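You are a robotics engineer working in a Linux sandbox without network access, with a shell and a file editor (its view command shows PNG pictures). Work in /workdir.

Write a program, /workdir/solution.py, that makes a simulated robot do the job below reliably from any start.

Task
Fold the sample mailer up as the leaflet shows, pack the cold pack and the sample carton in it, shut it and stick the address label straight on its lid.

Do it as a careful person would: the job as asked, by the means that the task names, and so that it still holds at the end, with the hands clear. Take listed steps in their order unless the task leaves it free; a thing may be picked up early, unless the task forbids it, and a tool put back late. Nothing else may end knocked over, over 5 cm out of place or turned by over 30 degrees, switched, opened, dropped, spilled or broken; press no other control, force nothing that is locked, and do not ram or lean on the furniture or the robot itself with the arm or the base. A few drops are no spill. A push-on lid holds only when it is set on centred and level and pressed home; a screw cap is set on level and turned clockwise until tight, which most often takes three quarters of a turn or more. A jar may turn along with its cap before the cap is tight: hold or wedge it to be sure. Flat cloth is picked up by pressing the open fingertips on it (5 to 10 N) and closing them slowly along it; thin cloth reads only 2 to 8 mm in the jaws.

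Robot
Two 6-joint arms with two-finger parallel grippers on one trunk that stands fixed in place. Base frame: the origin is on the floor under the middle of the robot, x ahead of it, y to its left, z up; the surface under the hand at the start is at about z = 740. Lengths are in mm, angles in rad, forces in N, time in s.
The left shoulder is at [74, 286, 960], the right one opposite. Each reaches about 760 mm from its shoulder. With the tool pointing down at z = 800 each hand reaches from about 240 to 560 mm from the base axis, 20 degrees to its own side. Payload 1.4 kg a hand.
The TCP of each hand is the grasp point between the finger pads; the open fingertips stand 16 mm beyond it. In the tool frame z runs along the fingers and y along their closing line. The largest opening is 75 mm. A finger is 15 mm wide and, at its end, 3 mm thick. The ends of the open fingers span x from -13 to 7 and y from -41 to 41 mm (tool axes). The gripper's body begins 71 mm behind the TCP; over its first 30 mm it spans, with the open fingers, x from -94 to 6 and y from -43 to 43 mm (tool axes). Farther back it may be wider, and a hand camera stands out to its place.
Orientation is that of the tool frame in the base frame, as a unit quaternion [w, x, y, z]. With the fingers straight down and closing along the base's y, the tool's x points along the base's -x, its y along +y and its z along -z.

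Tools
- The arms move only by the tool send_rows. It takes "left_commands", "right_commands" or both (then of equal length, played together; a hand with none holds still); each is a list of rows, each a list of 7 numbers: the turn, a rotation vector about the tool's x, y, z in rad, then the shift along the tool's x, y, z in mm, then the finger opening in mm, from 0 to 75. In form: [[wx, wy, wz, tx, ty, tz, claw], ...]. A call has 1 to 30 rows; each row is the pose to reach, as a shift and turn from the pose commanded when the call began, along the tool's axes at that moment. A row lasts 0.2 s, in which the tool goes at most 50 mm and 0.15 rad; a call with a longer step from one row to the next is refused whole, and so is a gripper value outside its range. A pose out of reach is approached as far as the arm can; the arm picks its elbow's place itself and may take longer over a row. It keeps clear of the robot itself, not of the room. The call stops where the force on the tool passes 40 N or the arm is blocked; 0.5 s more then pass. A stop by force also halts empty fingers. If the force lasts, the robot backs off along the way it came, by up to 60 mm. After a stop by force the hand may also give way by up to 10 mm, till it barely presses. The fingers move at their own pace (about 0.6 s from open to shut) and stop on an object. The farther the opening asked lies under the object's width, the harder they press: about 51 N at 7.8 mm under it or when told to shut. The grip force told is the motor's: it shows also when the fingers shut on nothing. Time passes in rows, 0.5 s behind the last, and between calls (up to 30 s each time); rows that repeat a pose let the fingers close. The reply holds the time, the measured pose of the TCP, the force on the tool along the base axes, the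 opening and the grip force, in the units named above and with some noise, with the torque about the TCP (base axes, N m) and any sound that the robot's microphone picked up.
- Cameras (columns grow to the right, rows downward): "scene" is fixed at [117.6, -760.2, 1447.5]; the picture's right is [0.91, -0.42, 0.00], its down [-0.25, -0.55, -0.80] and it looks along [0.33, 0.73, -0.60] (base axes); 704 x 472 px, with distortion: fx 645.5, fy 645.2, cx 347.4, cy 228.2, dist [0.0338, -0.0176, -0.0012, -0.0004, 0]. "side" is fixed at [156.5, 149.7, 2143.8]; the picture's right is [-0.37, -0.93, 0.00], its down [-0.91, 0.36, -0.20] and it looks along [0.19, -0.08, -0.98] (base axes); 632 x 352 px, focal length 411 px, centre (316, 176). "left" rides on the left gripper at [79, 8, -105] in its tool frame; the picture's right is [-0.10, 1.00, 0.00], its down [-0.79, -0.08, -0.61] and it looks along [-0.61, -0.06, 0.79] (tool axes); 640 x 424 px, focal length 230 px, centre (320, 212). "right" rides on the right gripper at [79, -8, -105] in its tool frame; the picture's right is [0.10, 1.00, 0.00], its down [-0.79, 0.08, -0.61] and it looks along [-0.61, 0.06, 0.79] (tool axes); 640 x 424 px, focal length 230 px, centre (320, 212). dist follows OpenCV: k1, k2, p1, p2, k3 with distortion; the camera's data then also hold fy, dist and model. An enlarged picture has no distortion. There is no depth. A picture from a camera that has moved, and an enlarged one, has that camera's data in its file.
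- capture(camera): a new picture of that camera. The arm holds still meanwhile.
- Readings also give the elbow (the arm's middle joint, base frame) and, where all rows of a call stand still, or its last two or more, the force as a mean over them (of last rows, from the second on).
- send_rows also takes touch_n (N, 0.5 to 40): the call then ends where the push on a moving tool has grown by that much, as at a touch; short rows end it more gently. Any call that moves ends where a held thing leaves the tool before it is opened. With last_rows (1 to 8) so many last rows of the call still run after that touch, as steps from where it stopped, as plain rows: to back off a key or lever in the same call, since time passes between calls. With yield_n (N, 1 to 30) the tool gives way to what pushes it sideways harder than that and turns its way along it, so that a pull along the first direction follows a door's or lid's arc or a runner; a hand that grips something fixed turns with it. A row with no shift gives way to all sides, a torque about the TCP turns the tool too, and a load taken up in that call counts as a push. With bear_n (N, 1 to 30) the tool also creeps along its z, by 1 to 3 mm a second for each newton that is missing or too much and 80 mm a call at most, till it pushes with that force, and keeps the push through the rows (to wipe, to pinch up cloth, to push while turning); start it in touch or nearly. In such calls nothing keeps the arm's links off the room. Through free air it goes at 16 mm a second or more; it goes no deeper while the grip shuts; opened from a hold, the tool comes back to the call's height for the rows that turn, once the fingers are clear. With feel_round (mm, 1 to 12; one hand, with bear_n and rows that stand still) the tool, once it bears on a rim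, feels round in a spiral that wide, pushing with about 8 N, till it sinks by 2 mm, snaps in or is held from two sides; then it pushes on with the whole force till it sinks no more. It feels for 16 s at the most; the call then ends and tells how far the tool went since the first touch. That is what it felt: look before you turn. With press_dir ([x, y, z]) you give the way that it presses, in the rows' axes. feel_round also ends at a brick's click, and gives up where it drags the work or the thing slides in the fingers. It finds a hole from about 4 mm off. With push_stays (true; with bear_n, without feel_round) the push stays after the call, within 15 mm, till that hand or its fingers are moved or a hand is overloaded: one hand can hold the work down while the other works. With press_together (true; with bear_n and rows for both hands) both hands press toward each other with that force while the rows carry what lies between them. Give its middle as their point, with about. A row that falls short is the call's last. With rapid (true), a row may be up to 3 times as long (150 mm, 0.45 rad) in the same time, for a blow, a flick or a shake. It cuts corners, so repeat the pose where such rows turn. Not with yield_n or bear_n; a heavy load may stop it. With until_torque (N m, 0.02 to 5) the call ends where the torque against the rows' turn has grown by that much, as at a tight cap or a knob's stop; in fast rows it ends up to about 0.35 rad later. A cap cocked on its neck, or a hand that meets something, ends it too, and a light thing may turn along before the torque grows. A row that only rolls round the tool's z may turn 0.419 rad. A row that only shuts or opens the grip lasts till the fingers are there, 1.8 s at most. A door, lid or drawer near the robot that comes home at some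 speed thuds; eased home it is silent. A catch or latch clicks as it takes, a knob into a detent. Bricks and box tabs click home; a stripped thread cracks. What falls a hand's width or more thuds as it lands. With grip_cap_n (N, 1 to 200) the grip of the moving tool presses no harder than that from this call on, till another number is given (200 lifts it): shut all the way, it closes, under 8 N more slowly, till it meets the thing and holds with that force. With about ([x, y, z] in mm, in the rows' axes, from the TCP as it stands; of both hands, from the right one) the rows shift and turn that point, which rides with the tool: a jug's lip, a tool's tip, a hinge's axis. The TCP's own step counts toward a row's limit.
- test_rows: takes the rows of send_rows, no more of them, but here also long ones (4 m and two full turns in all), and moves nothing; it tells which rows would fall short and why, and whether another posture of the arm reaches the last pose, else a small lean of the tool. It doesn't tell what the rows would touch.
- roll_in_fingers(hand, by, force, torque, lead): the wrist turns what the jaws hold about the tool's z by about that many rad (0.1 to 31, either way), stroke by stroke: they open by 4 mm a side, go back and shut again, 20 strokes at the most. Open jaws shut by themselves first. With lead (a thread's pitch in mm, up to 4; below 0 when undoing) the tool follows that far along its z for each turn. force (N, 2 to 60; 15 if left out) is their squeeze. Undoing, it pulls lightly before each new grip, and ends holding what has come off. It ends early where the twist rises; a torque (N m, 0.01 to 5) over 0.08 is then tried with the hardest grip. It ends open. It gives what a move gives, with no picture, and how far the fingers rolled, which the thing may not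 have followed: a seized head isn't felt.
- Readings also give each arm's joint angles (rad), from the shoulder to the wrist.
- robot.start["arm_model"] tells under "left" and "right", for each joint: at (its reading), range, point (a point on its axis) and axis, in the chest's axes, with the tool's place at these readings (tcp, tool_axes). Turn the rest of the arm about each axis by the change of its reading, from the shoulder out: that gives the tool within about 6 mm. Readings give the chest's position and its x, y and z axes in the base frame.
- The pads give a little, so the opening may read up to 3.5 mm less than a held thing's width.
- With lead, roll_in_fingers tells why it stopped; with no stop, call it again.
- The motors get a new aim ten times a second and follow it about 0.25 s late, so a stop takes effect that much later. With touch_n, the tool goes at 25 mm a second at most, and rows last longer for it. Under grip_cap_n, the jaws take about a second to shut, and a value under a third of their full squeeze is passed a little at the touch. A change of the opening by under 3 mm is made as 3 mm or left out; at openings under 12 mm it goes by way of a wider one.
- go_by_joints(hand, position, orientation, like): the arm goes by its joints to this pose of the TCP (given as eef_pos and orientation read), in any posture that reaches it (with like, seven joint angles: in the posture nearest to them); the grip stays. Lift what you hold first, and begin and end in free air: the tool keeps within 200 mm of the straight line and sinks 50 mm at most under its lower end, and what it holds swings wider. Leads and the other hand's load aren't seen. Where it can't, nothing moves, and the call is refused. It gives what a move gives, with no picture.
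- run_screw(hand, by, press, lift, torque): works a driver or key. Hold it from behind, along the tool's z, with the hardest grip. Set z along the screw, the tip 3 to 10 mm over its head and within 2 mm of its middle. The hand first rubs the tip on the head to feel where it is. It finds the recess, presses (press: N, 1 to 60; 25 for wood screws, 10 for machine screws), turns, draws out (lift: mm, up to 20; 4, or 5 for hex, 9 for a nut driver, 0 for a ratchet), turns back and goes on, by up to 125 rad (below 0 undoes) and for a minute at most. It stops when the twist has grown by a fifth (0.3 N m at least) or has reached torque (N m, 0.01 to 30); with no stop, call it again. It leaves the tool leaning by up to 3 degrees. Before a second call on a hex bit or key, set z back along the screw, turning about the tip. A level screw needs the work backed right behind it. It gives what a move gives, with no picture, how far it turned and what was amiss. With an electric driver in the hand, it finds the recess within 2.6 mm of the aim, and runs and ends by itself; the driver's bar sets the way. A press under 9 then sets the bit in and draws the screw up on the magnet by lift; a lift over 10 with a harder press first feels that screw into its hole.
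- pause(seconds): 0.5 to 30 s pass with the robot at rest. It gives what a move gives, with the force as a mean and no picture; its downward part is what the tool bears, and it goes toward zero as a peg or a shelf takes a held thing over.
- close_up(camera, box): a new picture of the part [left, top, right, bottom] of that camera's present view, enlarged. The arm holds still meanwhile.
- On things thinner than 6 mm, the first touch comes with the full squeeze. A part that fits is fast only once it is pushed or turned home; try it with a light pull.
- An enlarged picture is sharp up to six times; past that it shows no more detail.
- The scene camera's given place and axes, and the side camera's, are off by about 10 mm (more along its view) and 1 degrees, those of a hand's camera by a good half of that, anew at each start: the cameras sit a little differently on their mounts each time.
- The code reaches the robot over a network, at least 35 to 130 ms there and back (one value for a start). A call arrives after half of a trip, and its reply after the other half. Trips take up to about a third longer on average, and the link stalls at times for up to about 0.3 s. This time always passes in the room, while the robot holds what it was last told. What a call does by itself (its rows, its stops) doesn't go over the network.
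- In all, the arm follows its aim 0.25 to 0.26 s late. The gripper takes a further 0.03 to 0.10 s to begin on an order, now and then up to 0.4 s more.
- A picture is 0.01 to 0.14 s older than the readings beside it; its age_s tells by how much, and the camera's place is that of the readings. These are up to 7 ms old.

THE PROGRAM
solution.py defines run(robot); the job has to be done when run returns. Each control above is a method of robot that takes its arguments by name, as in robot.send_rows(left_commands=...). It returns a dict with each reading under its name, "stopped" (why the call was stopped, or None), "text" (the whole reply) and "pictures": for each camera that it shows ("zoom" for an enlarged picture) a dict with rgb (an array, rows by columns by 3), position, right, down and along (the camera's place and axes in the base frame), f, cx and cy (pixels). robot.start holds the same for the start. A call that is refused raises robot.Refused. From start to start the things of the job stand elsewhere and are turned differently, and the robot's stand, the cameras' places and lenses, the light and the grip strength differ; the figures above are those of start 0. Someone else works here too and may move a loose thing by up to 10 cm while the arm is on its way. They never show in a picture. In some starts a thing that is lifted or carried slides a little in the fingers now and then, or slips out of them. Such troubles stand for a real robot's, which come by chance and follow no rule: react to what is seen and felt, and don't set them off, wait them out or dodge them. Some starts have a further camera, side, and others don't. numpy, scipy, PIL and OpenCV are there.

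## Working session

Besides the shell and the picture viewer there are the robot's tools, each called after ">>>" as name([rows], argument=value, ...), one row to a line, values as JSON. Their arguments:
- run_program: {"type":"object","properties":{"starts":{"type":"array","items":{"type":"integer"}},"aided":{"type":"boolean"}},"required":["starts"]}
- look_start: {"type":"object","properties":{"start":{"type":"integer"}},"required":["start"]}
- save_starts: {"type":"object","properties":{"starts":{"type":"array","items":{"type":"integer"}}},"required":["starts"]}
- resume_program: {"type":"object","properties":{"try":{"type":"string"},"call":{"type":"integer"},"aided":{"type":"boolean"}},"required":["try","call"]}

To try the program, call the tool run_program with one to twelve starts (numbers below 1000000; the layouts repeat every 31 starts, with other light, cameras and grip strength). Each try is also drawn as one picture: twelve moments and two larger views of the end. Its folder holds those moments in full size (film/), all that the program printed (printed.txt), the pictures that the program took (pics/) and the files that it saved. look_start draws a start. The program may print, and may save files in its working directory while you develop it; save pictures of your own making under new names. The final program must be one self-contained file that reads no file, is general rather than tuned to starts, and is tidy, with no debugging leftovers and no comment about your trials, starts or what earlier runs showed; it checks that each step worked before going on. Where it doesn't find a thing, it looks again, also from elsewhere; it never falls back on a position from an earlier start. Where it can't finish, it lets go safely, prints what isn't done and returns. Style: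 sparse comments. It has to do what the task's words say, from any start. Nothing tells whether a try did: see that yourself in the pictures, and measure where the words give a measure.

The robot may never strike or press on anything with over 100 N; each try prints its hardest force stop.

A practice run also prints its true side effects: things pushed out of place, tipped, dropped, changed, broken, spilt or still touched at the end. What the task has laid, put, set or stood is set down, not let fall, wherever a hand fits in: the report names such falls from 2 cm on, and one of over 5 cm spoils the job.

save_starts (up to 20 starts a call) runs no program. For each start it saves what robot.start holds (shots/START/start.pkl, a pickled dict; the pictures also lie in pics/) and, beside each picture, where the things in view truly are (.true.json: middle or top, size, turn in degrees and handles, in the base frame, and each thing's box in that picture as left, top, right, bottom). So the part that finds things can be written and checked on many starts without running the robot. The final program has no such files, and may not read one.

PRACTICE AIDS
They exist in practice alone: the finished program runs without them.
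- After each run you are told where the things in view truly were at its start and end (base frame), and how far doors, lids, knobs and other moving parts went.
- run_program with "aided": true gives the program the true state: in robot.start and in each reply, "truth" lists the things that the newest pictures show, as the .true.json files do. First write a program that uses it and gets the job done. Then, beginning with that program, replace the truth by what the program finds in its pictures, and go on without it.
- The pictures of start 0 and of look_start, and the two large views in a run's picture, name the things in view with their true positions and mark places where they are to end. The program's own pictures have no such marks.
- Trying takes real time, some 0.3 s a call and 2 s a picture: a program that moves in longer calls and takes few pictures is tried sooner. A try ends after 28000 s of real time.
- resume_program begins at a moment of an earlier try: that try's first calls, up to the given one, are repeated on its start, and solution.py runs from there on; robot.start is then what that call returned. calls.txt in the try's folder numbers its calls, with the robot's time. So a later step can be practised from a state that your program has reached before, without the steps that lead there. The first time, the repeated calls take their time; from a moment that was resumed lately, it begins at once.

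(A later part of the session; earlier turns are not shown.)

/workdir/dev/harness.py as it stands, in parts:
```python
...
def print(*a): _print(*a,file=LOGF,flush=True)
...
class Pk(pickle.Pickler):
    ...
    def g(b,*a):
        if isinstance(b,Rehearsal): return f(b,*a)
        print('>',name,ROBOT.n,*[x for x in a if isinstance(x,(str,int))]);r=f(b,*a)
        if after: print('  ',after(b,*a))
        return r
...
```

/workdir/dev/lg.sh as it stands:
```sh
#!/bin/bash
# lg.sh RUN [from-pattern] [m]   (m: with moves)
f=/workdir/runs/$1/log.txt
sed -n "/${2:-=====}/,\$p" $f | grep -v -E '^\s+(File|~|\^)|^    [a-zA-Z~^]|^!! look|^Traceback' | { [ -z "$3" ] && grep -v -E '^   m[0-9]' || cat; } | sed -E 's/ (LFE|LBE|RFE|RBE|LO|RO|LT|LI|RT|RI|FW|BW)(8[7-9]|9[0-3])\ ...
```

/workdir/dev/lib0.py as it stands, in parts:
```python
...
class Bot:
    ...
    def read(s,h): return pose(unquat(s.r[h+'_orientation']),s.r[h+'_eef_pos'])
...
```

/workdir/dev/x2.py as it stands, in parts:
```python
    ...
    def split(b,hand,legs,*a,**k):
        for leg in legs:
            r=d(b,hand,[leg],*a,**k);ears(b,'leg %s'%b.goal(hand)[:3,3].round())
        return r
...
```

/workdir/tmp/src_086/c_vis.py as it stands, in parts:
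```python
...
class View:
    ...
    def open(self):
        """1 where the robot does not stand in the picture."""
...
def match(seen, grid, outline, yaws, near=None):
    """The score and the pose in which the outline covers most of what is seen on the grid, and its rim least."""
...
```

```bash
cd /workdir; for s in 0 3 8 12 20 27 1 5 11 18; do echo "== $s $(grep -h '^sites' runs/088_start$s/log.txt | cut -c7-) $(grep -h probe runs/088_start$s/log.txt)"; done; for s in 0 3; do dev/lg.sh 088_start$s "===== 6" m | sed -E 's/ dq.*//' | head -19; done
```

```text
== 0 (405 -60 -90.0) (405 -60 -90.0) (405 -60 -90.0) (405 80 -90.0) (405 40 -90.0) (405 40 -90.0) (345 60 -90.0)    probe FW=90 BW=88
== 3 (405 -60 -90.0) (405 -60 -90.0) (405 -20 -90.0) (405 40 -90.0) (405 40 -90.0) (405 100 -90.0) (390 100 -80.0)    probe FW=89 BW=90
== 8 (360 -60 -90.0) (360 -60 -90.0) (405 -20 -90.0) (405 80 -90.0) (405 40 -90.0) (360 80 -90.0) (345 80 -90.0) 
== 12 (405 -20 -90.0) (405 -20 -90.0) (405 -20 -90.0) (390 180 -90.0) (405 40 -90.0) (390 20 -90.0) (390 120 -90.0) 
== 20 (375 20 -90.0) (375 20 -90.0) (435 40 -80.0) (435 60 -90.0) (420 40 -90.0) (435 180 -90.0) (375 140 -80.0) 
== 27 (390 -20 -90.0) (390 -20 -90.0) (405 -20 -90.0) (405 160 -90.0) (420 120 -80.0) (420 120 -90.0) (345 80 -90.0) 
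== 1 (405 -60 -90.0) (405 -60 -90.0) (405 -60 -90.0) (405 40 -90.0) (405 40 -90.0) (405 40 -90.0) (405 80 -80.0) 
== 5 (435 20 -80.0) (435 20 -80.0) (390 0 -90.0) (390 200 -90.0) (420 120 -80.0) (420 120 -90.0) (345 80 -90.0)    probe FW=87 BW=87
== 11 (435 80 -80.0) (435 80 -80.0) (435 80 -80.0) (390 180 -90.0) (405 40 -90.0) (405 40 -90.0) (345 60 -90.0)    probe FW=90 BW=85
== 18 (390 20 -90.0) (390 20 -90.0) (390 20 -90.0) (360 220 -80.0) (405 40 -90.0) (405 40 -90.0) (345 40 -90.0) 
===== 6 packing
 m442 find r [-531 -115 200] lag [2 -1 1] F [0 0 0] g60
 m443 find l [-187 -90 119] lag [-1 -3 0] F [0 0 0] g60
 sight 444 find cold pack (275 238 -82.8) true (278 238 -83.2) z749 tilt 0
 m445 pick l [-174 -70 43] lag [-1 -1 1] F [0 0 0] g75
 sight 448 pick cold pack (277 241 -82.8) true (278 238 -83.2) z749 tilt 0
 m449 pick l [-178 -67 3] lag [1 -1 0] F [0 0 0] g75
 m453 pick l [-178 -67 3] lag [-1 -2 0] F [0 0 0] g54
 m454 pick l [-178 -67 15] lag [0 -4 0] F [0 0 0] g54
!! stop in pack<pack_goods stopped in row 8 (left hand): the held thing left the tool; the commanded pose is now the measured one
 m457 pack l [32 1 94] lag [-2 -1 -1] F [0 0 0] g0
 m459 lookout l [-101 -7 215] lag [-1 0 0] F [0 0 0] g60
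 look 462 lying_inside le sc si share 0.81 moved (-0.1 0.2 -0.2) err (0.1 0.4 0.0) |
 m463 lying_inside l [9 -25 135] lag [-2 0 3] F [0 0 0] g75
 sight 464 lying_inside cold pack none true (328 258 -72.2) z749 tilt 0
 m465 find l [-185 -92 119] lag [0 -2 -2] F [0 0 0] g59
 sight 466 find cold pack (324 257 -72.2) true (328 258 -72.2) z749 tilt 0
 m467 find l [-202 -43 119] lag [1 1 -2] F [0 0 0] g59
 sight 468 find cold pack (325 258 -72.4) true (328 258 -72.2) z749 tilt 0
===== 6 packing
 m501 find r [-528 -264 200] lag [0 0 2] F [0 0 0] g60
 m502 find l [-263 118 119] lag [1 1 2] F [0 0 0] g60
 sight 503 find cold pack (504 384 -3.1) true (505 384 177.8) z749 tilt 0
 m504 pick l [-260 166 43] lag [-1 0 -1] F [0 0 0] g75
 sight 507 pick cold pack (498 385 -3.1) true (505 384 177.8) z749 tilt 0
 m508 pick l [-262 161 3] lag [-1 0 0] F [0 0 0] g75
 m510 pick l [-262 161 3] lag [-1 0 0] F [0 0 0] g54
 m511 pick l [-262 161 15] lag [1 4 7] F [0 0 0] g54
 m512 pack l [32 1 94] lag [3 5 5] F [0 0 0] g54
!! stop in pack<pack_goods stopped in row 7 (left hand): the held thing left the tool; the commanded pose is now the measured one
 m515 pack l [32 5 34] lag [-3 -2 0] F [0 0 0] g34
 m519 pack l [32 10 10] lag [-1 0 -4] F [0 0 0] g28
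 m520 pack l [32 -7 104] lag [-5 -3 -2] F [0 0 0] g59
 m522 lookout l [-101 -7 215] lag [-1 0 0] F [0 0 0] g59
 look 525 lying_inside le sc si share 0.28 moved (29.4 17.2 -1.0) err (-78.2 0.1 -1.4) |
 look 528 lying_inside le sc si share 0.75 moved (107.0 17.6 -0.2) err (-0.6 -0.1 -0.6) |
 m529 lying_inside l [9 -25 135] lag [-5 -2 -2] F [0 0 0] g75
 sight 530 lying_inside cold pack none true (415 64 -169.2) z770 tilt 90
```

```bash
cd /workdir && dev/lg.sh 088_start12 "===== 3" m | sed -E 's/ dq.*//' | sed -n '1,22p'; echo ...; dev/lg.sh 088_start12 "> draw_away" m | sed -E 's/ dq.*//' | sed -n '1,34p'
```

```text
===== 3 raising the front and back walls
 m136 raise_walls r [-40 80 48] lag [2 2 3] F [0 0 0] g0
 m137 raise_walls r [-40 80 15] lag [1 1 1] F [0 0 0] g0
 m138 raise_walls r [-40 80 3] lag [2 4 3] F [0 0 -18] g0
 m139 lookout l [-101 -7 215] lag [1 3 0] F [0 0 0] g60
 look 143 raise_walls share 0.75 moved (0.1 0.0 -0.1) err (0.2 -0.1 -0.0) |
> take_ear 143
 m144 lift_ear l [-156 84 50] lag [1 2 4] F [0 0 0] g0
 m145 lift_ear l [-156 84 -1] lag [-1 1 1] F [0 0 -2] g0
 m147 lift_ear l [-163 84 51] lag [0 1 2] F [0 0 0] g0
 m148 lift_ear l [-156 84 50] lag [1 -6 0] F [0 0 0] g0
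 m149 lift_ear l [-156 84 -1] lag [3 1 1] F [0 0 -2] g0
 m151 lift_ear l [-163 84 51] lag [-1 1 2] F [0 0 0] g0
 m152 lookout l [-101 -7 215] lag [-1 -1 -3] F [0 0 0] g60
 look 156 take_ear share 0.75 moved (0.2 0.1 -0.1) err (0.4 -0.1 -0.1) | LBE17 | off LBE-11
!! failed take_ear gaps 60.1 0.0 BW3 LID-3 LFE-7 LBE7 LO4 LT-10 LI-7 RBE2 RO3
> take_ear 156
 m157 lift_ear l [-156 84 50] lag [2 1 3] F [0 0 0] g0
 m158 lift_ear l [-156 84 -1] lag [1 1 1] F [0 0 -2] g0
 m160 lift_ear l [-163 84 51] lag [1 1 2] F [0 0 0] g0
 m161 lift_ear l [-156 84 50] lag [2 -1 2] F [0 0 0] g0
 m162 lift_ear l [-156 84 -1] lag [4 0 1] F [0 0 -2] g0
...
> draw_away 215
> crease_back 215
 m216 crease_back l [-490 -160 200] lag [-2 1 1] F [0 0 0] g60
 m217 crease_back r [-184 0 48] lag [0 -2 1] F [0 0 0] g0
 m218 crease_back r [-184 0 15] lag [0 4 1] F [0 0 0] g0
 m219 crease_back r [-184 0 3] lag [2 7 7] F [0 0 -28] g0
 m220 crease_back l [-186 128 37] lag [-1 3 8] F [0 0 0] g0
 m221 crease_back l [-66 128 37] lag [1 3 1] F [0 0 0] g0
 m222 crease_back l [-66 74 61] lag [1 7 6] F [0 -3 -1] g0
 m223 crease_back l [-66 45 60] lag [4 0 6] F [0 -3 -2] g0
 m224 crease_back l [-66 24 50] lag [4 -14 -4] F [1 -3 -4] g0
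 m225 crease_back l [-66 10 34] lag [17 28 37] F [2 -8 -19] g0
 m226 crease_back l [-66 8 30] lag [16 24 33] F [2 -6 -19] g0
 m227 crease_back l [-66 6 27] lag [16 22 29] F [2 -5 -18] g0
 m228 crease_back l [-66 6 27] lag [16 20 29] F [2 -3 -15] g0
 m229 release_back l [-206 101 118] lag [-2 -3 -3] F [0 0 0] g0
 m230 release_back r [-184 0 73] lag [-3 -1 -2] F [0 0 0] g0
 m231 lookout l [-101 -7 215] lag [0 -2 -1] F [0 0 0] g60
 m232 lookout r [-101 -7 215] lag [0 2 0] F [0 0 0] g60
 look 236 release_back share 0.14 moved (8.1 -40.7 11.9) err (9.5 13.5 -6.1) | BW54 LBE28 | off LID+30 RBE+5 BW+37
 look 240 release_back share 0.83 moved (4.2 -57.3 17.8) err (0.7 -1.0 -0.2) | BW54 LBE28
!! failed crease_back gaps 59.7 60.1 FW37 BW54 LBE27 LO3 LT-3 RO2
> crease_back 240
 m241 crease_back l [-502 54 200] lag [-1 1 0] F [0 0 0] g60
 m242 crease_back r [-184 0 48] lag [1 -2 0] F [0 0 0] g0
 m243 crease_back r [-184 0 15] lag [0 3 0] F [0 0 0] g0
 m244 crease_back r [-184 0 3] lag [0 6 7] F [0 0 -28] g0
 m245 crease_back l [-186 125 40] lag [1 0 1] F [0 0 0] g0
 m246 crease_back l [-66 125 40] lag [0 0 -1] F [0 0 0] g0
 m247 crease_back l [-66 74 61] lag [1 8 5] F [0 -3 -1] g0
 m248 crease_back l [-66 45 60] lag [3 0 4] F [0 -3 -2] g0
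 m249 crease_back l [-66 24 50] lag [1 -15 -6] F [1 -3 -4] g0
 [250] crease_back ["left hand out of reach, approached as far as the arm can: row 1 (row 1: the arm would meet the robot's body; short by 11.0 mm and 0.035 rad)"] 
 m250 crease_back l [-68 37 53] lag [0 0 0] F [2 -8 -20] g0
```

```bash
cd /workdir && cat > dev/pinch.py <<'E'
import re,sys
for run in sys.argv[1:]:
    L=open(f'/workdir/runs/{run}/log.txt').read().split('\n');o='';bw='';print('==',run)
    for l in L:
        if l.startswith('  look'):
            t=l.split('|')[1];a=' '.join(re.findall(r'(?:FW|BW)-?\d+',t))
            if o: print(o,'=>',a,l.split('|')[2][4:-5]);o=''
            bw=a
        m=re.match(r'   m\d+ pinch_ears r \[ *(\S+) +(\S+) +(\S+)\] lag \[ *(\S+) +(\S+) +(\S+)\].* g(\d+)',l)
        if m:
            v=[int(x) for x in m.groups()]
            if not o: o='  '+bw+' :';k=0
            k+=1
            if k in(4,5,7): o+=' (x%d y%d z%d g%d)'%(v[0]-v[3],v[1]-v[4],v[2]-v[5],v[6])
E
python dev/pinch.py 088_start0 088_start3 088_start8 088_start5 088_start11; dev/lg.sh 088_start8 "===== 4" | head -24;  dev/lg.sh 088_start5 "> fold_ear_left_back" | head -14
```

```text
== 088_start0
  FW90 BW80 : (x-82 y7 z14 g34) (x-88 y3 z10 g3) (x-83 y1 z7 g3) => FW90 BW81  
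  FW89 BW81 : (x-85 y8 z14 g34) (x-84 y12 z15 g3) (x-84 y7 z7 g3) => FW90 BW88  
== 088_start3
  FW90 BW80 : (x-84 y6 z12 g34) (x-85 y9 z14 g3) (x-86 y5 z5 g2) => FW89 BW90  
== 088_start8
  FW91 BW82 : (x-83 y6 z16 g34) (x-85 y5 z16 g2) (x-86 y0 z3 g2) => FW90 BW82  BW+12
== 088_start5
  FW91 BW85 : (x-84 y6 z8 g34) (x-85 y6 z7 g3) (x-86 y2 z-1 g3) => FW90 BW89  
== 088_start11
  FW91 BW80 : (x-85 y6 z9 g35) (x-85 y7 z11 g3) (x-85 y1 z3 g2) => FW90 BW85  
===== 4 folding the ears in
> fold_ears 241
 look 252 move_on share 0.75 moved (2.6 -0.1 0.5) err (0.6 -0.2 -0.1) | BW80 LBE-11
> fold_ear_right_back 252
 look 266 fold_ear share 0.77 moved (-1.1 0.5 0.6) err (-0.3 -0.5 0.2) | BW62 LBE-7
> stand_back 266
 look 276 stand_back share 0.82 moved (0.2 0.6 0.0) err (0.2 -0.0 0.1) | BW86 LBE-7
> fold_ear_right_front 276
 look 290 fold_ear share 0.73 moved (-0.1 -0.1 -0.1) err (0.1 -1.1 -0.2) | BW82 LBE-7 RFE95
 look 306 join_ears share 0.67 moved (0.1 1.0 0.3) err (0.7 -0.3 -0.2) | BW82 | off BW+12
 look 312 fold_ears share 0.82 moved (0.8 -0.6 0.1) err (1.5 -0.7 -0.3) | BW82
 look 323 move_on share 0.80 moved (-14.4 -28.4 17.8) err (1.5 -1.0 -0.1) | BW82 RFE72 | off RFE+21
 look 334 move_on share 0.78 moved (-17.5 -21.8 15.5) err (1.4 -1.2 -0.1) | BW81 RFE56 RO2 | off RFE+38
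> fold_ear_left_back 334
 look 348 fold_ear share 0.78 moved (-1.6 1.4 -0.6) err (-0.3 -0.8 -0.2) | BW13 LBE55 RFE56 RO2 | off RFE+38
 look 358 move_on share 0.02 moved (-16.5 -30.4 6.2) err (26.9 26.5 -33.1) | BW17 LBE55 RFE18 | off RFE+77
 look 362 move_on share 0.82 moved (-20.7 -68.1 39.3) err (-0.3 -0.0 -0.0) | BW17 LBE55 RFE18 | off RFE+78
 look 373 move_on share 0.79 moved (-13.3 -24.8 16.0) err (-0.6 -0.4 -0.0) | BW22 LBE55 | off RFE+94 FW+11
 [374] fold_ears ['right hand out of reach, approached as far as the arm can: row 16 (row 16: the arm would meet the other arm; short by 6.0 mm and 0.0 rad)'] 
 look 381 fold_ears share 0.85 moved (0.9 29.1 -9.9) err (0.3 -0.9 -0.0) | FW52 LBE55 RFE28 | off RFE+68
> take_front 381
 look 391 fold_ears share 0.83 moved (7.2 0.7 0.2) err (-0.2 -0.6 0.0) | BW24 LBE55 RFE28
 look 402 move_on share 0.83 moved (2.1 0.2 0.2) err (0.2 -0.5 0.1) | BW24 LBE55 RFE28
> stand_back 402
> fold_ear_left_back 349
 look 363 fold_ear share 0.71 moved (1.1 2.7 -1.4) err (0.7 0.0 -0.2) |
> fold_ear_left_front 363
 look 377 fold_ear share 0.76 moved (0.0 -0.1 0.1) err (0.7 -0.1 -0.2) |
 probe FW=87 BW=87
CK 5 call 380 pics 121
===== 5 rolling the side walls in
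> roll_side_left 380
 look 388 roll_side share 0.68 moved (2.1 0.3 0.1) err (0.5 -0.6 -0.3) | FW57 BW86 LO9 LT5 LI4
> seat_tabs 395 left
!! stop in seat_tabs<roll_side stopped in row 4 (left hand): the force on the tool passed its limit at 44 N (the readings are from after the 
!! stop in seat_tabs<roll_side stopped in row 6 (left hand): the force on the tool passed its limit at 42 N (the readings are from after the 
!! stop in seat_tabs<roll_side stopped in row 4 (left hand): the force on the tool passed its limit at 44 N (the readings are from after the 
!! stop in seat_tabs<roll_side stopped in row 5 (left hand): the force on the tool passed its limit at 44 N (the readings are from after the 
```

```bash
cd /workdir; ls; wc -l src/*.py; ls runs | tail -15
```

```text
dev
pics
runs
shots
solution.py
src
src_old
start0
tmp
   210 src/a_geom.py
   212 src/b_arm.py
   269 src/c_vis.py
   109 src/d_cal.py
    72 src/e_box.py
   161 src/e_fit.py
   140 src/f_room.py
    72 src/f_way.py
   249 src/g_bench.py
   246 src/h_setup.py
   378 src/i_fold.py
    88 src/j_pack.py
   112 src/k_shut.py
   119 src/l_label.py
    39 src/m_run.py
  2476 total
086_start27
086_start3
086_start5
086_start8
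087_start27
088_start0
088_start1
088_start11
088_start12
088_start18
088_start20
088_start27
088_start3
088_start5
088_start8
```

```bash
cd /workdir; cat src/a_geom.py src/b_arm.py
```

```text
"""Folds the sample mailer, packs it, shuts it and sticks the address label on its lid."""
import contextlib
import functools
import re

import cv2
import numpy as np
from scipy.sparse.csgraph import dijkstra
from scipy.spatial.transform import Rotation

HANDS = ("left", "right")
SIDE = {"left": 1, "right": -1}
TABLE = 740.0
CARD = 2.7
UP = np.array([0.0, 0.0, 1.0])


class Trouble(Exception):
    """A step that could not be done."""


class Miss(Trouble):
    """A try that went wrong and has left the hand free for another."""


# ---------------------------------------------------------------- geometry

def vec(*v):
    return np.array(v, float)


def unit(v):
    return np.asarray(v, float) / np.linalg.norm(v)


def rot(v):
    return cv2.Rodrigues(np.asarray(v, float))[0]


def rotvec(R):
    return Rotation.from_matrix(R).as_rotvec()


def rx(deg):
    return rot([np.radians(deg), 0, 0])


def ry(deg):
    return rot([0, np.radians(deg), 0])


def rz(deg):
    return rot([0, 0, np.radians(deg)])


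def pose(R=np.eye(3), p=(0, 0, 0)):
    T = np.eye(4)
    T[:3, :3], T[:3, 3] = R, p
    return T


def shift(*p):
    return pose(p=p)


def twist(v):
    return pose(rot(v[:3]), v[3:6])


def inv(T):
    return pose(T[:3, :3].T, -T[:3, :3].T @ T[:3, 3])


def tf(T, X):
    return np.asarray(X, float) @ T[:3, :3].T + T[:3, 3]


def flat(x, y, yaw, z=TABLE):
    return pose(rz(yaw), (x, y, z))


def about(point, R):
    return shift(*point) @ pose(R) @ shift(*-vec(*point))


def raised(T, height):
    return shift(0, 0, height) @ T


def backed(T, distance):
    return T @ shift(0, 0, -distance)


def yaw_of(T):
    return np.degrees(np.arctan2(T[1, 0], T[0, 0]))


def wrap(deg, period=360):
    return (deg + period / 2) % period - period / 2


def between(A, B, s):
    return pose(A[:3, :3] @ rot(s * rotvec(A[:3, :3].T @ B[:3, :3])), A[:3, 3] + s * (B[:3, 3] - A[:3, 3]))


def apart(A, B):
    return np.linalg.norm(B[:3, 3] - A[:3, 3]), np.linalg.norm(rotvec(A[:3, :3].T @ B[:3, :3]))


def best(options):
    """The option with the highest score, which comes first in it."""
    return max(options, key=lambda option: option[0])


def line(A, B, step, turn=0.11):
    d, a = apart(A, B)
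    n = max(1, int(np.ceil(max(d / step, a / turn))))
    return [between(A, B, (i + 1) / n) for i in range(n)]


# ---------------------------------------------------------------- arm kinematics
# Poses are those of the tip frame: tool axes, origin between the ends of the fingers.

LOW = vec(-2.583, -1.536, 0.035, -1.536, 0.035, -2.059)
HIGH = vec(3.019, 2.059, 3.054, 1.536, 3.107, 2.059)
Q0 = vec(0, 0, np.pi / 2, np.pi / 2, np.pi / 2, 0)
JOINTS = np.array([[0, 0, 0], [20, 0, 0], [20, 0, 264], [265, 0, 324], [265, 0, 250], [265, 0, 214.7]], float)
MASSES = ((1, 1.47, (20, 0, 132)), (2, 0.98, (140, 0, 318)), (3, 0.47, (295, 0, 272)),
          (4, 0.40, (265, 0, 245)), (5, 0.65, (265, 0, 170)))
DOWN = np.diag([-1.0, 1.0, -1.0])
TIP = shift(0, 0, 16)
STIFFNESS = vec(80, 80, 80, 10, 10, 10)


def shoulder(hand):
    return vec(60, 300 * SIDE[hand], 960)


def links(hand, q):
    """The links' displacements from the reference posture, and the joints' points and axes."""
    s = SIDE[hand]
    axes = np.array([[0, 0, -s], [0, 1, 0], [0, 1, 0], [0, 1, 0], [s, 0, 0], [0, 0, s]], float)
    T, frames, points, dirs = pose(p=shoulder(hand)), [], [], []
    for P, axis, angle in zip(JOINTS, axes, q - Q0):
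        points.append(tf(T, P))
        dirs.append(T[:3, :3] @ axis)
        R = rot(axis * angle)
        T = T @ pose(R, P - R @ P)
        frames.append(T)
    return frames, np.array(points), np.array(dirs)


def forward(hand, q):
    return links(hand, q)[0][-1] @ pose(DOWN, (221, 0, 67.7))


def inverse(hand, T):
    s, R = SIDE[hand], T[:3, :3]
    W = T[:3, 3] - 44 * R[:, 0] - 182.3 * R[:, 2] - shoulder(hand)
    azimuth = np.arctan2(W[1], W[0])
    L = rot([0, 0, -azimuth]) @ R @ DOWN
    pitch, lean, roll = np.arctan2(L[0, 2], L[2, 2]), -np.arcsin(np.clip(L[1, 2], -1, 1)), np.arctan2(L[1, 0], L[1, 1])
    r, z = np.hypot(W[0], W[1]) - 20 + 74 * np.sin(pitch), W[2] + 74 * np.cos(pitch)
    upper, lower = 264, np.hypot(245, 60)
    cosine = (r * r + z * z - upper ** 2 - lower ** 2) / (2 * upper * lower)
    if abs(cosine) > 1:
        return None
    bend = np.arccos(cosine)
    q2 = np.arctan2(r, z) - np.arctan2(lower * np.sin(bend), upper + lower * np.cos(bend))
    q3 = bend - np.arctan2(245, 60)
    return vec(-s * azimuth, q2, q3, pitch - q2 - q3, s * lean, s * roll) + Q0


def margin(hand, T):
    """How far, in rad, the joints stay from their ends (and the elbow from straight) at this pose."""
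    q = inverse(hand, T)
    return -1.0 if q is None else min((q - LOW).min(), (HIGH - q).min(), q[2] - 0.45)


def swing(hand, A, B):
    """The poses from A to B with all joints turning evenly."""
    a, b = inverse(hand, A), inverse(hand, B)
    if a is None or b is None:
        raise Trouble(f"the {hand} hand does not reach {B[:3, 3].round()}")
    n = int(max(abs(b - a).max() / 0.11, apart(A, B)[0] / 40)) + 1
    return [forward(hand, a + (b - a) * (i + 1) / n) for i in range(n)]


def gravity(hand, q):
    frames, points, dirs = links(hand, q)
    torque = np.zeros(6)
    for k, mass, centre in MASSES:
        arm = tf(frames[k], centre) - points[:k + 1]
        torque[:k + 1] += 9.81e-3 * mass * (arm[:, 0] * dirs[:k + 1, 1] - arm[:, 1] * dirs[:k + 1, 0])
    return torque


def jacobian(hand, q):
    """Metres of tip travel per rad, one row a joint."""
    frames, points, dirs = links(hand, q)
    return np.cross(dirs, tf(frames[-1], (221, 0, 67.7)) - points) / 1000


def camera_mount(hand):
    s = SIDE[hand]
    z = unit([-0.6103, -0.0593 * s, 0.79])
    x = vec(-0.0973 * s, 0.9953, 0)
    x = unit(x - z * (x @ z))
    return pose(np.stack([x, np.cross(z, x), z], 1) @ rx(0.08), (79.1, 7.6 * s, -121.1))


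# ---------------------------------------------------------------- motion

FLEX = np.radians([0, 0.05, 0.1, 0.38, 0.6, 0])
LASH = np.radians([0.175, 0.11, 0.03, 0.095, 0.125, 0.12])


class Arm:
    """One arm: its calibration, and commands that lead the joints by their friction."""

    def __init__(self, hand):
        self.hand = hand
        self.offsets = np.zeros(6)
        self.base = np.eye(4)
        self.mount = camera_mount(hand)
        self.friction = np.ones(6)
        self.bias = vec(0, -4, 2, 0, 0, 0) / 1000
        self.sense = np.zeros(6)
        self.claw, self.astray = 75.0, False
        self.q = self.aim = self.command = self.goal = None
        self.force = np.zeros(3)
        self.gap = 75.0

    def band(self, q):
        return self.friction * vec(7, 3 + 2.2 * abs(gravity(self.hand, q)[1]), 13, 15, 14.5, 15.5) / 1000

    def error(self, q, sense):
        return self.offsets + FLEX * gravity(self.hand, q) - LASH * sense

    def true(self, q=None):
        q = self.q if q is None else q
        return self.base @ forward(self.hand, q + self.error(q, self.sense))

    def solids(self):
        """Boxes round the fingers, the gripper, its camera and the links."""
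        q, half = self.q + self.error(self.q, self.sense), self.gap / 2
        T, frames = self.true(), [self.base @ F for F in links(self.hand, q)[0]]
        fingers = [solid(T, (back, s * (half - 1), -far), (8, s * (half + thick), -near)) for s in (-1, 1)
                   for back, thick, near, far in ((-14, 8, -1, 18), (-28, 14, 18, 42), (-62, 22, 42, 87))]
        return fingers + [
            solid(T, (-94, -52, -125), (6, 52, -80)), solid(T, (-80, -36, -230), (-8, 36, -125)),
            solid(T, (6, -22, -138), (96, 22, -108)), solid(frames[3], (230, -38, 220), (325, 38, 360)),
            solid(frames[2], (-20, -38, 240), (290, 38, 360)), solid(frames[1], (-25, -45, -40), (65, 45, 290))]

    def solve(self, T):
        q = inverse(self.hand, inv(self.base) @ T)
        if q is None:
            raise Trouble(f"the {self.hand} hand does not reach {T[:3, 3].round()}")
        return q - self.error(q, 0)

    def lead(self, T, force):
        """The joint command that brings the tip to T and makes it push with the force."""
        q = self.solve(T)
        step = q + LASH * self.sense - self.aim
        self.sense = np.where(step * self.sense < -0.0015, -self.sense, np.where(self.sense == 0, np.sign(step), self.sense))
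        q = q + LASH * self.sense
        self.aim = np.where((q - self.aim) * self.sense > 0, q, self.aim)
        self.goal, self.force = T, force
        push = jacobian(self.hand, q) @ force / STIFFNESS
        return np.clip(q + self.band(q) * self.sense + self.bias + push, LOW + 0.005, HIGH - 0.005)

    def learn(self, travel):
        """Refines the friction of the joints that have just run freely."""
        lag = self.command - self.q
        wrong = lag - self.band(self.q) * self.sense - self.bias
        ran = (travel * self.sense > 0.02) & (abs(wrong) < 0.02)
        self.friction += np.where(ran, 0.15 * wrong * self.sense * self.friction / self.band(self.q), 0)
        self.bias += np.where(ran, 0.15 * wrong, 0)


class Rig:
    """Both arms and the cameras."""

    def __init__(self, robot):
        self.robot = robot
        self.arms = {hand: Arm(hand) for hand in HANDS}
        self.mounts = {name: np.eye(4) for name in robot.start["pictures"] if name not in HANDS}
        self.gains = {name: grey_gains(picture["rgb"]) for name, picture in robot.start["pictures"].items()}
        self.heard = ""
        self.take(robot.start)
        for hand, arm in self.arms.items():
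            arm.aim = arm.command = arm.q
            arm.goal = arm.true()
        self.lenses = {name: View(picture, name, self) for name, picture in robot.start["pictures"].items()}

    def take(self, reply):
        self.reply = reply
        self.heard += "".join(row for row in reply["text"].splitlines() if row.startswith("heard"))
        for hand, arm in self.arms.items():
            arm.q = np.delete(reply[hand + "_joint angles"], 2)
            arm.gap = reply[hand + "_finger_gap"]

    def tip(self, hand):
        return self.arms[hand].true()

    def shortfall(self, hand):
        """The force that would still be needed to bring the tip to its goal."""
        arm = self.arms[hand]
        J = jacobian(hand, arm.q)
        give = 1000 * J.T @ (J / STIFFNESS[:, None])
        return np.linalg.solve(give + 1.5 * np.eye(3), (arm.goal - arm.true())[:3, 3])

    def jump(self, hand, T):
        """Goes by the joints; this also tells the commanded pose anew."""
        arm = self.arms[hand]
        q = arm.solve(T)
        tcp = forward(hand, q) @ inv(TIP)
        self.take(self.robot.go_by_joints(
            hand=hand, position=tcp[:3, 3].tolist(), like=np.insert(q, 2, 0).tolist(),
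            orientation=np.roll(Rotation.from_matrix(tcp[:3, :3]).as_quat(), 1).tolist()))
        arm.command, arm.aim, arm.goal, arm.force = q, arm.q, T, np.zeros(3)
        arm.sense, arm.astray = np.sign(q - arm.q), False

    def send(self, commands, **options):
        """Plays joint commands, each with an opening, as rows of both hands together."""
        count = max(len(c) for c in commands.values())
        last = {hand: (self.arms[hand].command, self.arms[hand].claw) for hand in commands}
        steps = []
        for i in range(count):
            now = {hand: c[min(i, len(c) - 1)] for hand, c in commands.items()}
            spans = [apart(forward(h, last[h][0]) @ inv(TIP), forward(h, now[h][0]) @ inv(TIP)) for h in now]
            n = int(max(max(d / 46, a / 0.138) for d, a in spans)) + 1
            for k in range(1, n + 1):
                steps.append({h: (last[h][0] + (now[h][0] - last[h][0]) * k / n, now[h][1]) for h in now})
            last = now
        for i in range(0, len(steps), 30):
            chunk, rows = steps[i:i + 30], {}
            for hand in commands:
                origin = TIP @ inv(forward(hand, self.arms[hand].command))
                moves = [(origin @ forward(hand, s[hand][0]) @ inv(TIP), s[hand][1]) for s in chunk]
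                rows[hand + "_commands"] = [[*rotvec(D[:3, :3]).tolist(), *D[:3, 3].tolist(), float(c)] for D, c in moves]
            self.take(self.robot.send_rows(**rows, **options))
            for hand in commands:
                self.arms[hand].command, self.arms[hand].claw = chunk[-1][hand]
            if self.reply["stopped"]:
                return self.recover(steps[i:])
            short = [self.arms[hand] for hand in commands if f"{hand} hand out of reach" in self.reply["text"]]
            for arm in short:
                arm.command, arm.aim, arm.goal, arm.astray = arm.q + arm.band(arm.q) * arm.sense + arm.bias, arm.q, arm.true(), True
            if short:
                return False
        return True

    def recover(self, steps):
        """After a stop both arms are told where they are. The steps go on if only a thing has left the fingers."""
        slip = re.search(r"row (\d+).*left the tool", self.reply["stopped"])
        rest = steps[min(int(slip[1]), len(steps) - 1):] if slip else [{}]
        commands = {hand: [step.get(hand, (arm.command, arm.claw)) for step in rest] for hand, arm in self.arms.items()}
        for hand, arm in self.arms.items():
            arm.command, arm.astray = arm.q, True
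            if not slip and hand in steps[0]:
                arm.aim, arm.goal = arm.q, arm.true()
        return bool(slip) and self.send(commands)

    def follow(self, hand, legs, free=False, brace=None, **options):
        """Moves the hand through legs made by to(); the hand named as brace pushes back."""
        arm, rows, pushes = self.arms[hand], [], []
        arm.aim, claw = arm.q if free else arm.aim, arm.claw
        for T, step, force, opening, hold in legs:
            T = arm.goal if T is None else T
            claw, begin = claw if opening is None else opening, arm.force
            poses = line(arm.goal, T, step, min(0.11, 0.02 + 0.006 * step)) if step else swing(hand, arm.goal, T)
            poses = poses if len(poses) > 1 or np.linalg.norm(force - begin) < 4 else poses * 2
            for i, P in enumerate(poses):
                rows.append((arm.lead(P, begin + (force - begin) * (i + 1) / len(poses)), claw))
                pushes.append(arm.force)
            rows += rows[-1:] * hold
            pushes += pushes[-1:] * hold
        commands = {hand: rows}
        if brace:
            holder = self.arms[brace]
            commands[brace] = [(holder.lead(holder.goal, vec(*(-0.55 * push[:2]), holder.force[2])), holder.claw) for push in pushes]
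        done = self.send(commands, **options)
        if done and free:
            arm.learn(rows[-1][0] - rows[max(0, len(rows) - 4)][0])
        return done

    def settle(self, hand, within=1.0):
        """Takes out what is left of the error in free air."""
        arm = self.arms[hand]
        for _ in range(3):
            if np.linalg.norm(arm.true()[:3, 3] - arm.goal[:3, 3]) < within:
                break
            left = arm.solve(arm.goal) + LASH * arm.sense - arm.q
            turn = (left * arm.sense < 0) & (abs(left) > 0.002)
            arm.sense = np.where(turn, -arm.sense, arm.sense)
            arm.aim = arm.solve(arm.goal) + LASH * arm.sense
            turned = arm.aim + 0.9 * arm.band(arm.q) * arm.sense + arm.bias
            self.send({hand: [(np.where(turn, turned, arm.command + np.clip(left, -0.02, 0.02)), arm.claw)] * 2})

    def look(self, camera):
        return View(self.robot.capture(camera=camera)["pictures"][camera], camera, self)

    def zoom(self, camera, points):
        """An enlarged picture that takes in the points, or None where the camera does not face them."""
        lens = self.lenses[camera]
        place = self.tip(camera) @ self.arms[camera].mount if camera in HANDS else self.mounts[camera] @ lens.told
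        X = tf(inv(place), points)
        uv, size = lens.pixels(X), vec(*lens.size)
        if np.mean((X[:, 2] > 20) & lens.inside(uv)) < 0.2:
            return None
        low, high = np.clip(uv.min(0), 0, size), np.clip(uv.max(0), 0, size)
        half = size * np.clip(((high - low) / size).max(), 0.2, 1) / 2
        middle = np.clip((low + high) / 2, half, size - half)
        box = np.r_[middle - half, middle + half].round().astype(int).tolist()
        return View(self.robot.close_up(camera=camera, box=box)["pictures"]["zoom"], camera, self)


def to(T=None, step=30, force=(0, 0, 0), claw=None, hold=0):
    """A leg of a path: its end, mm a row (0: by the joints), the push at its end, the opening, rows of rest."""
    return T, step, vec(*force), claw, hold
```

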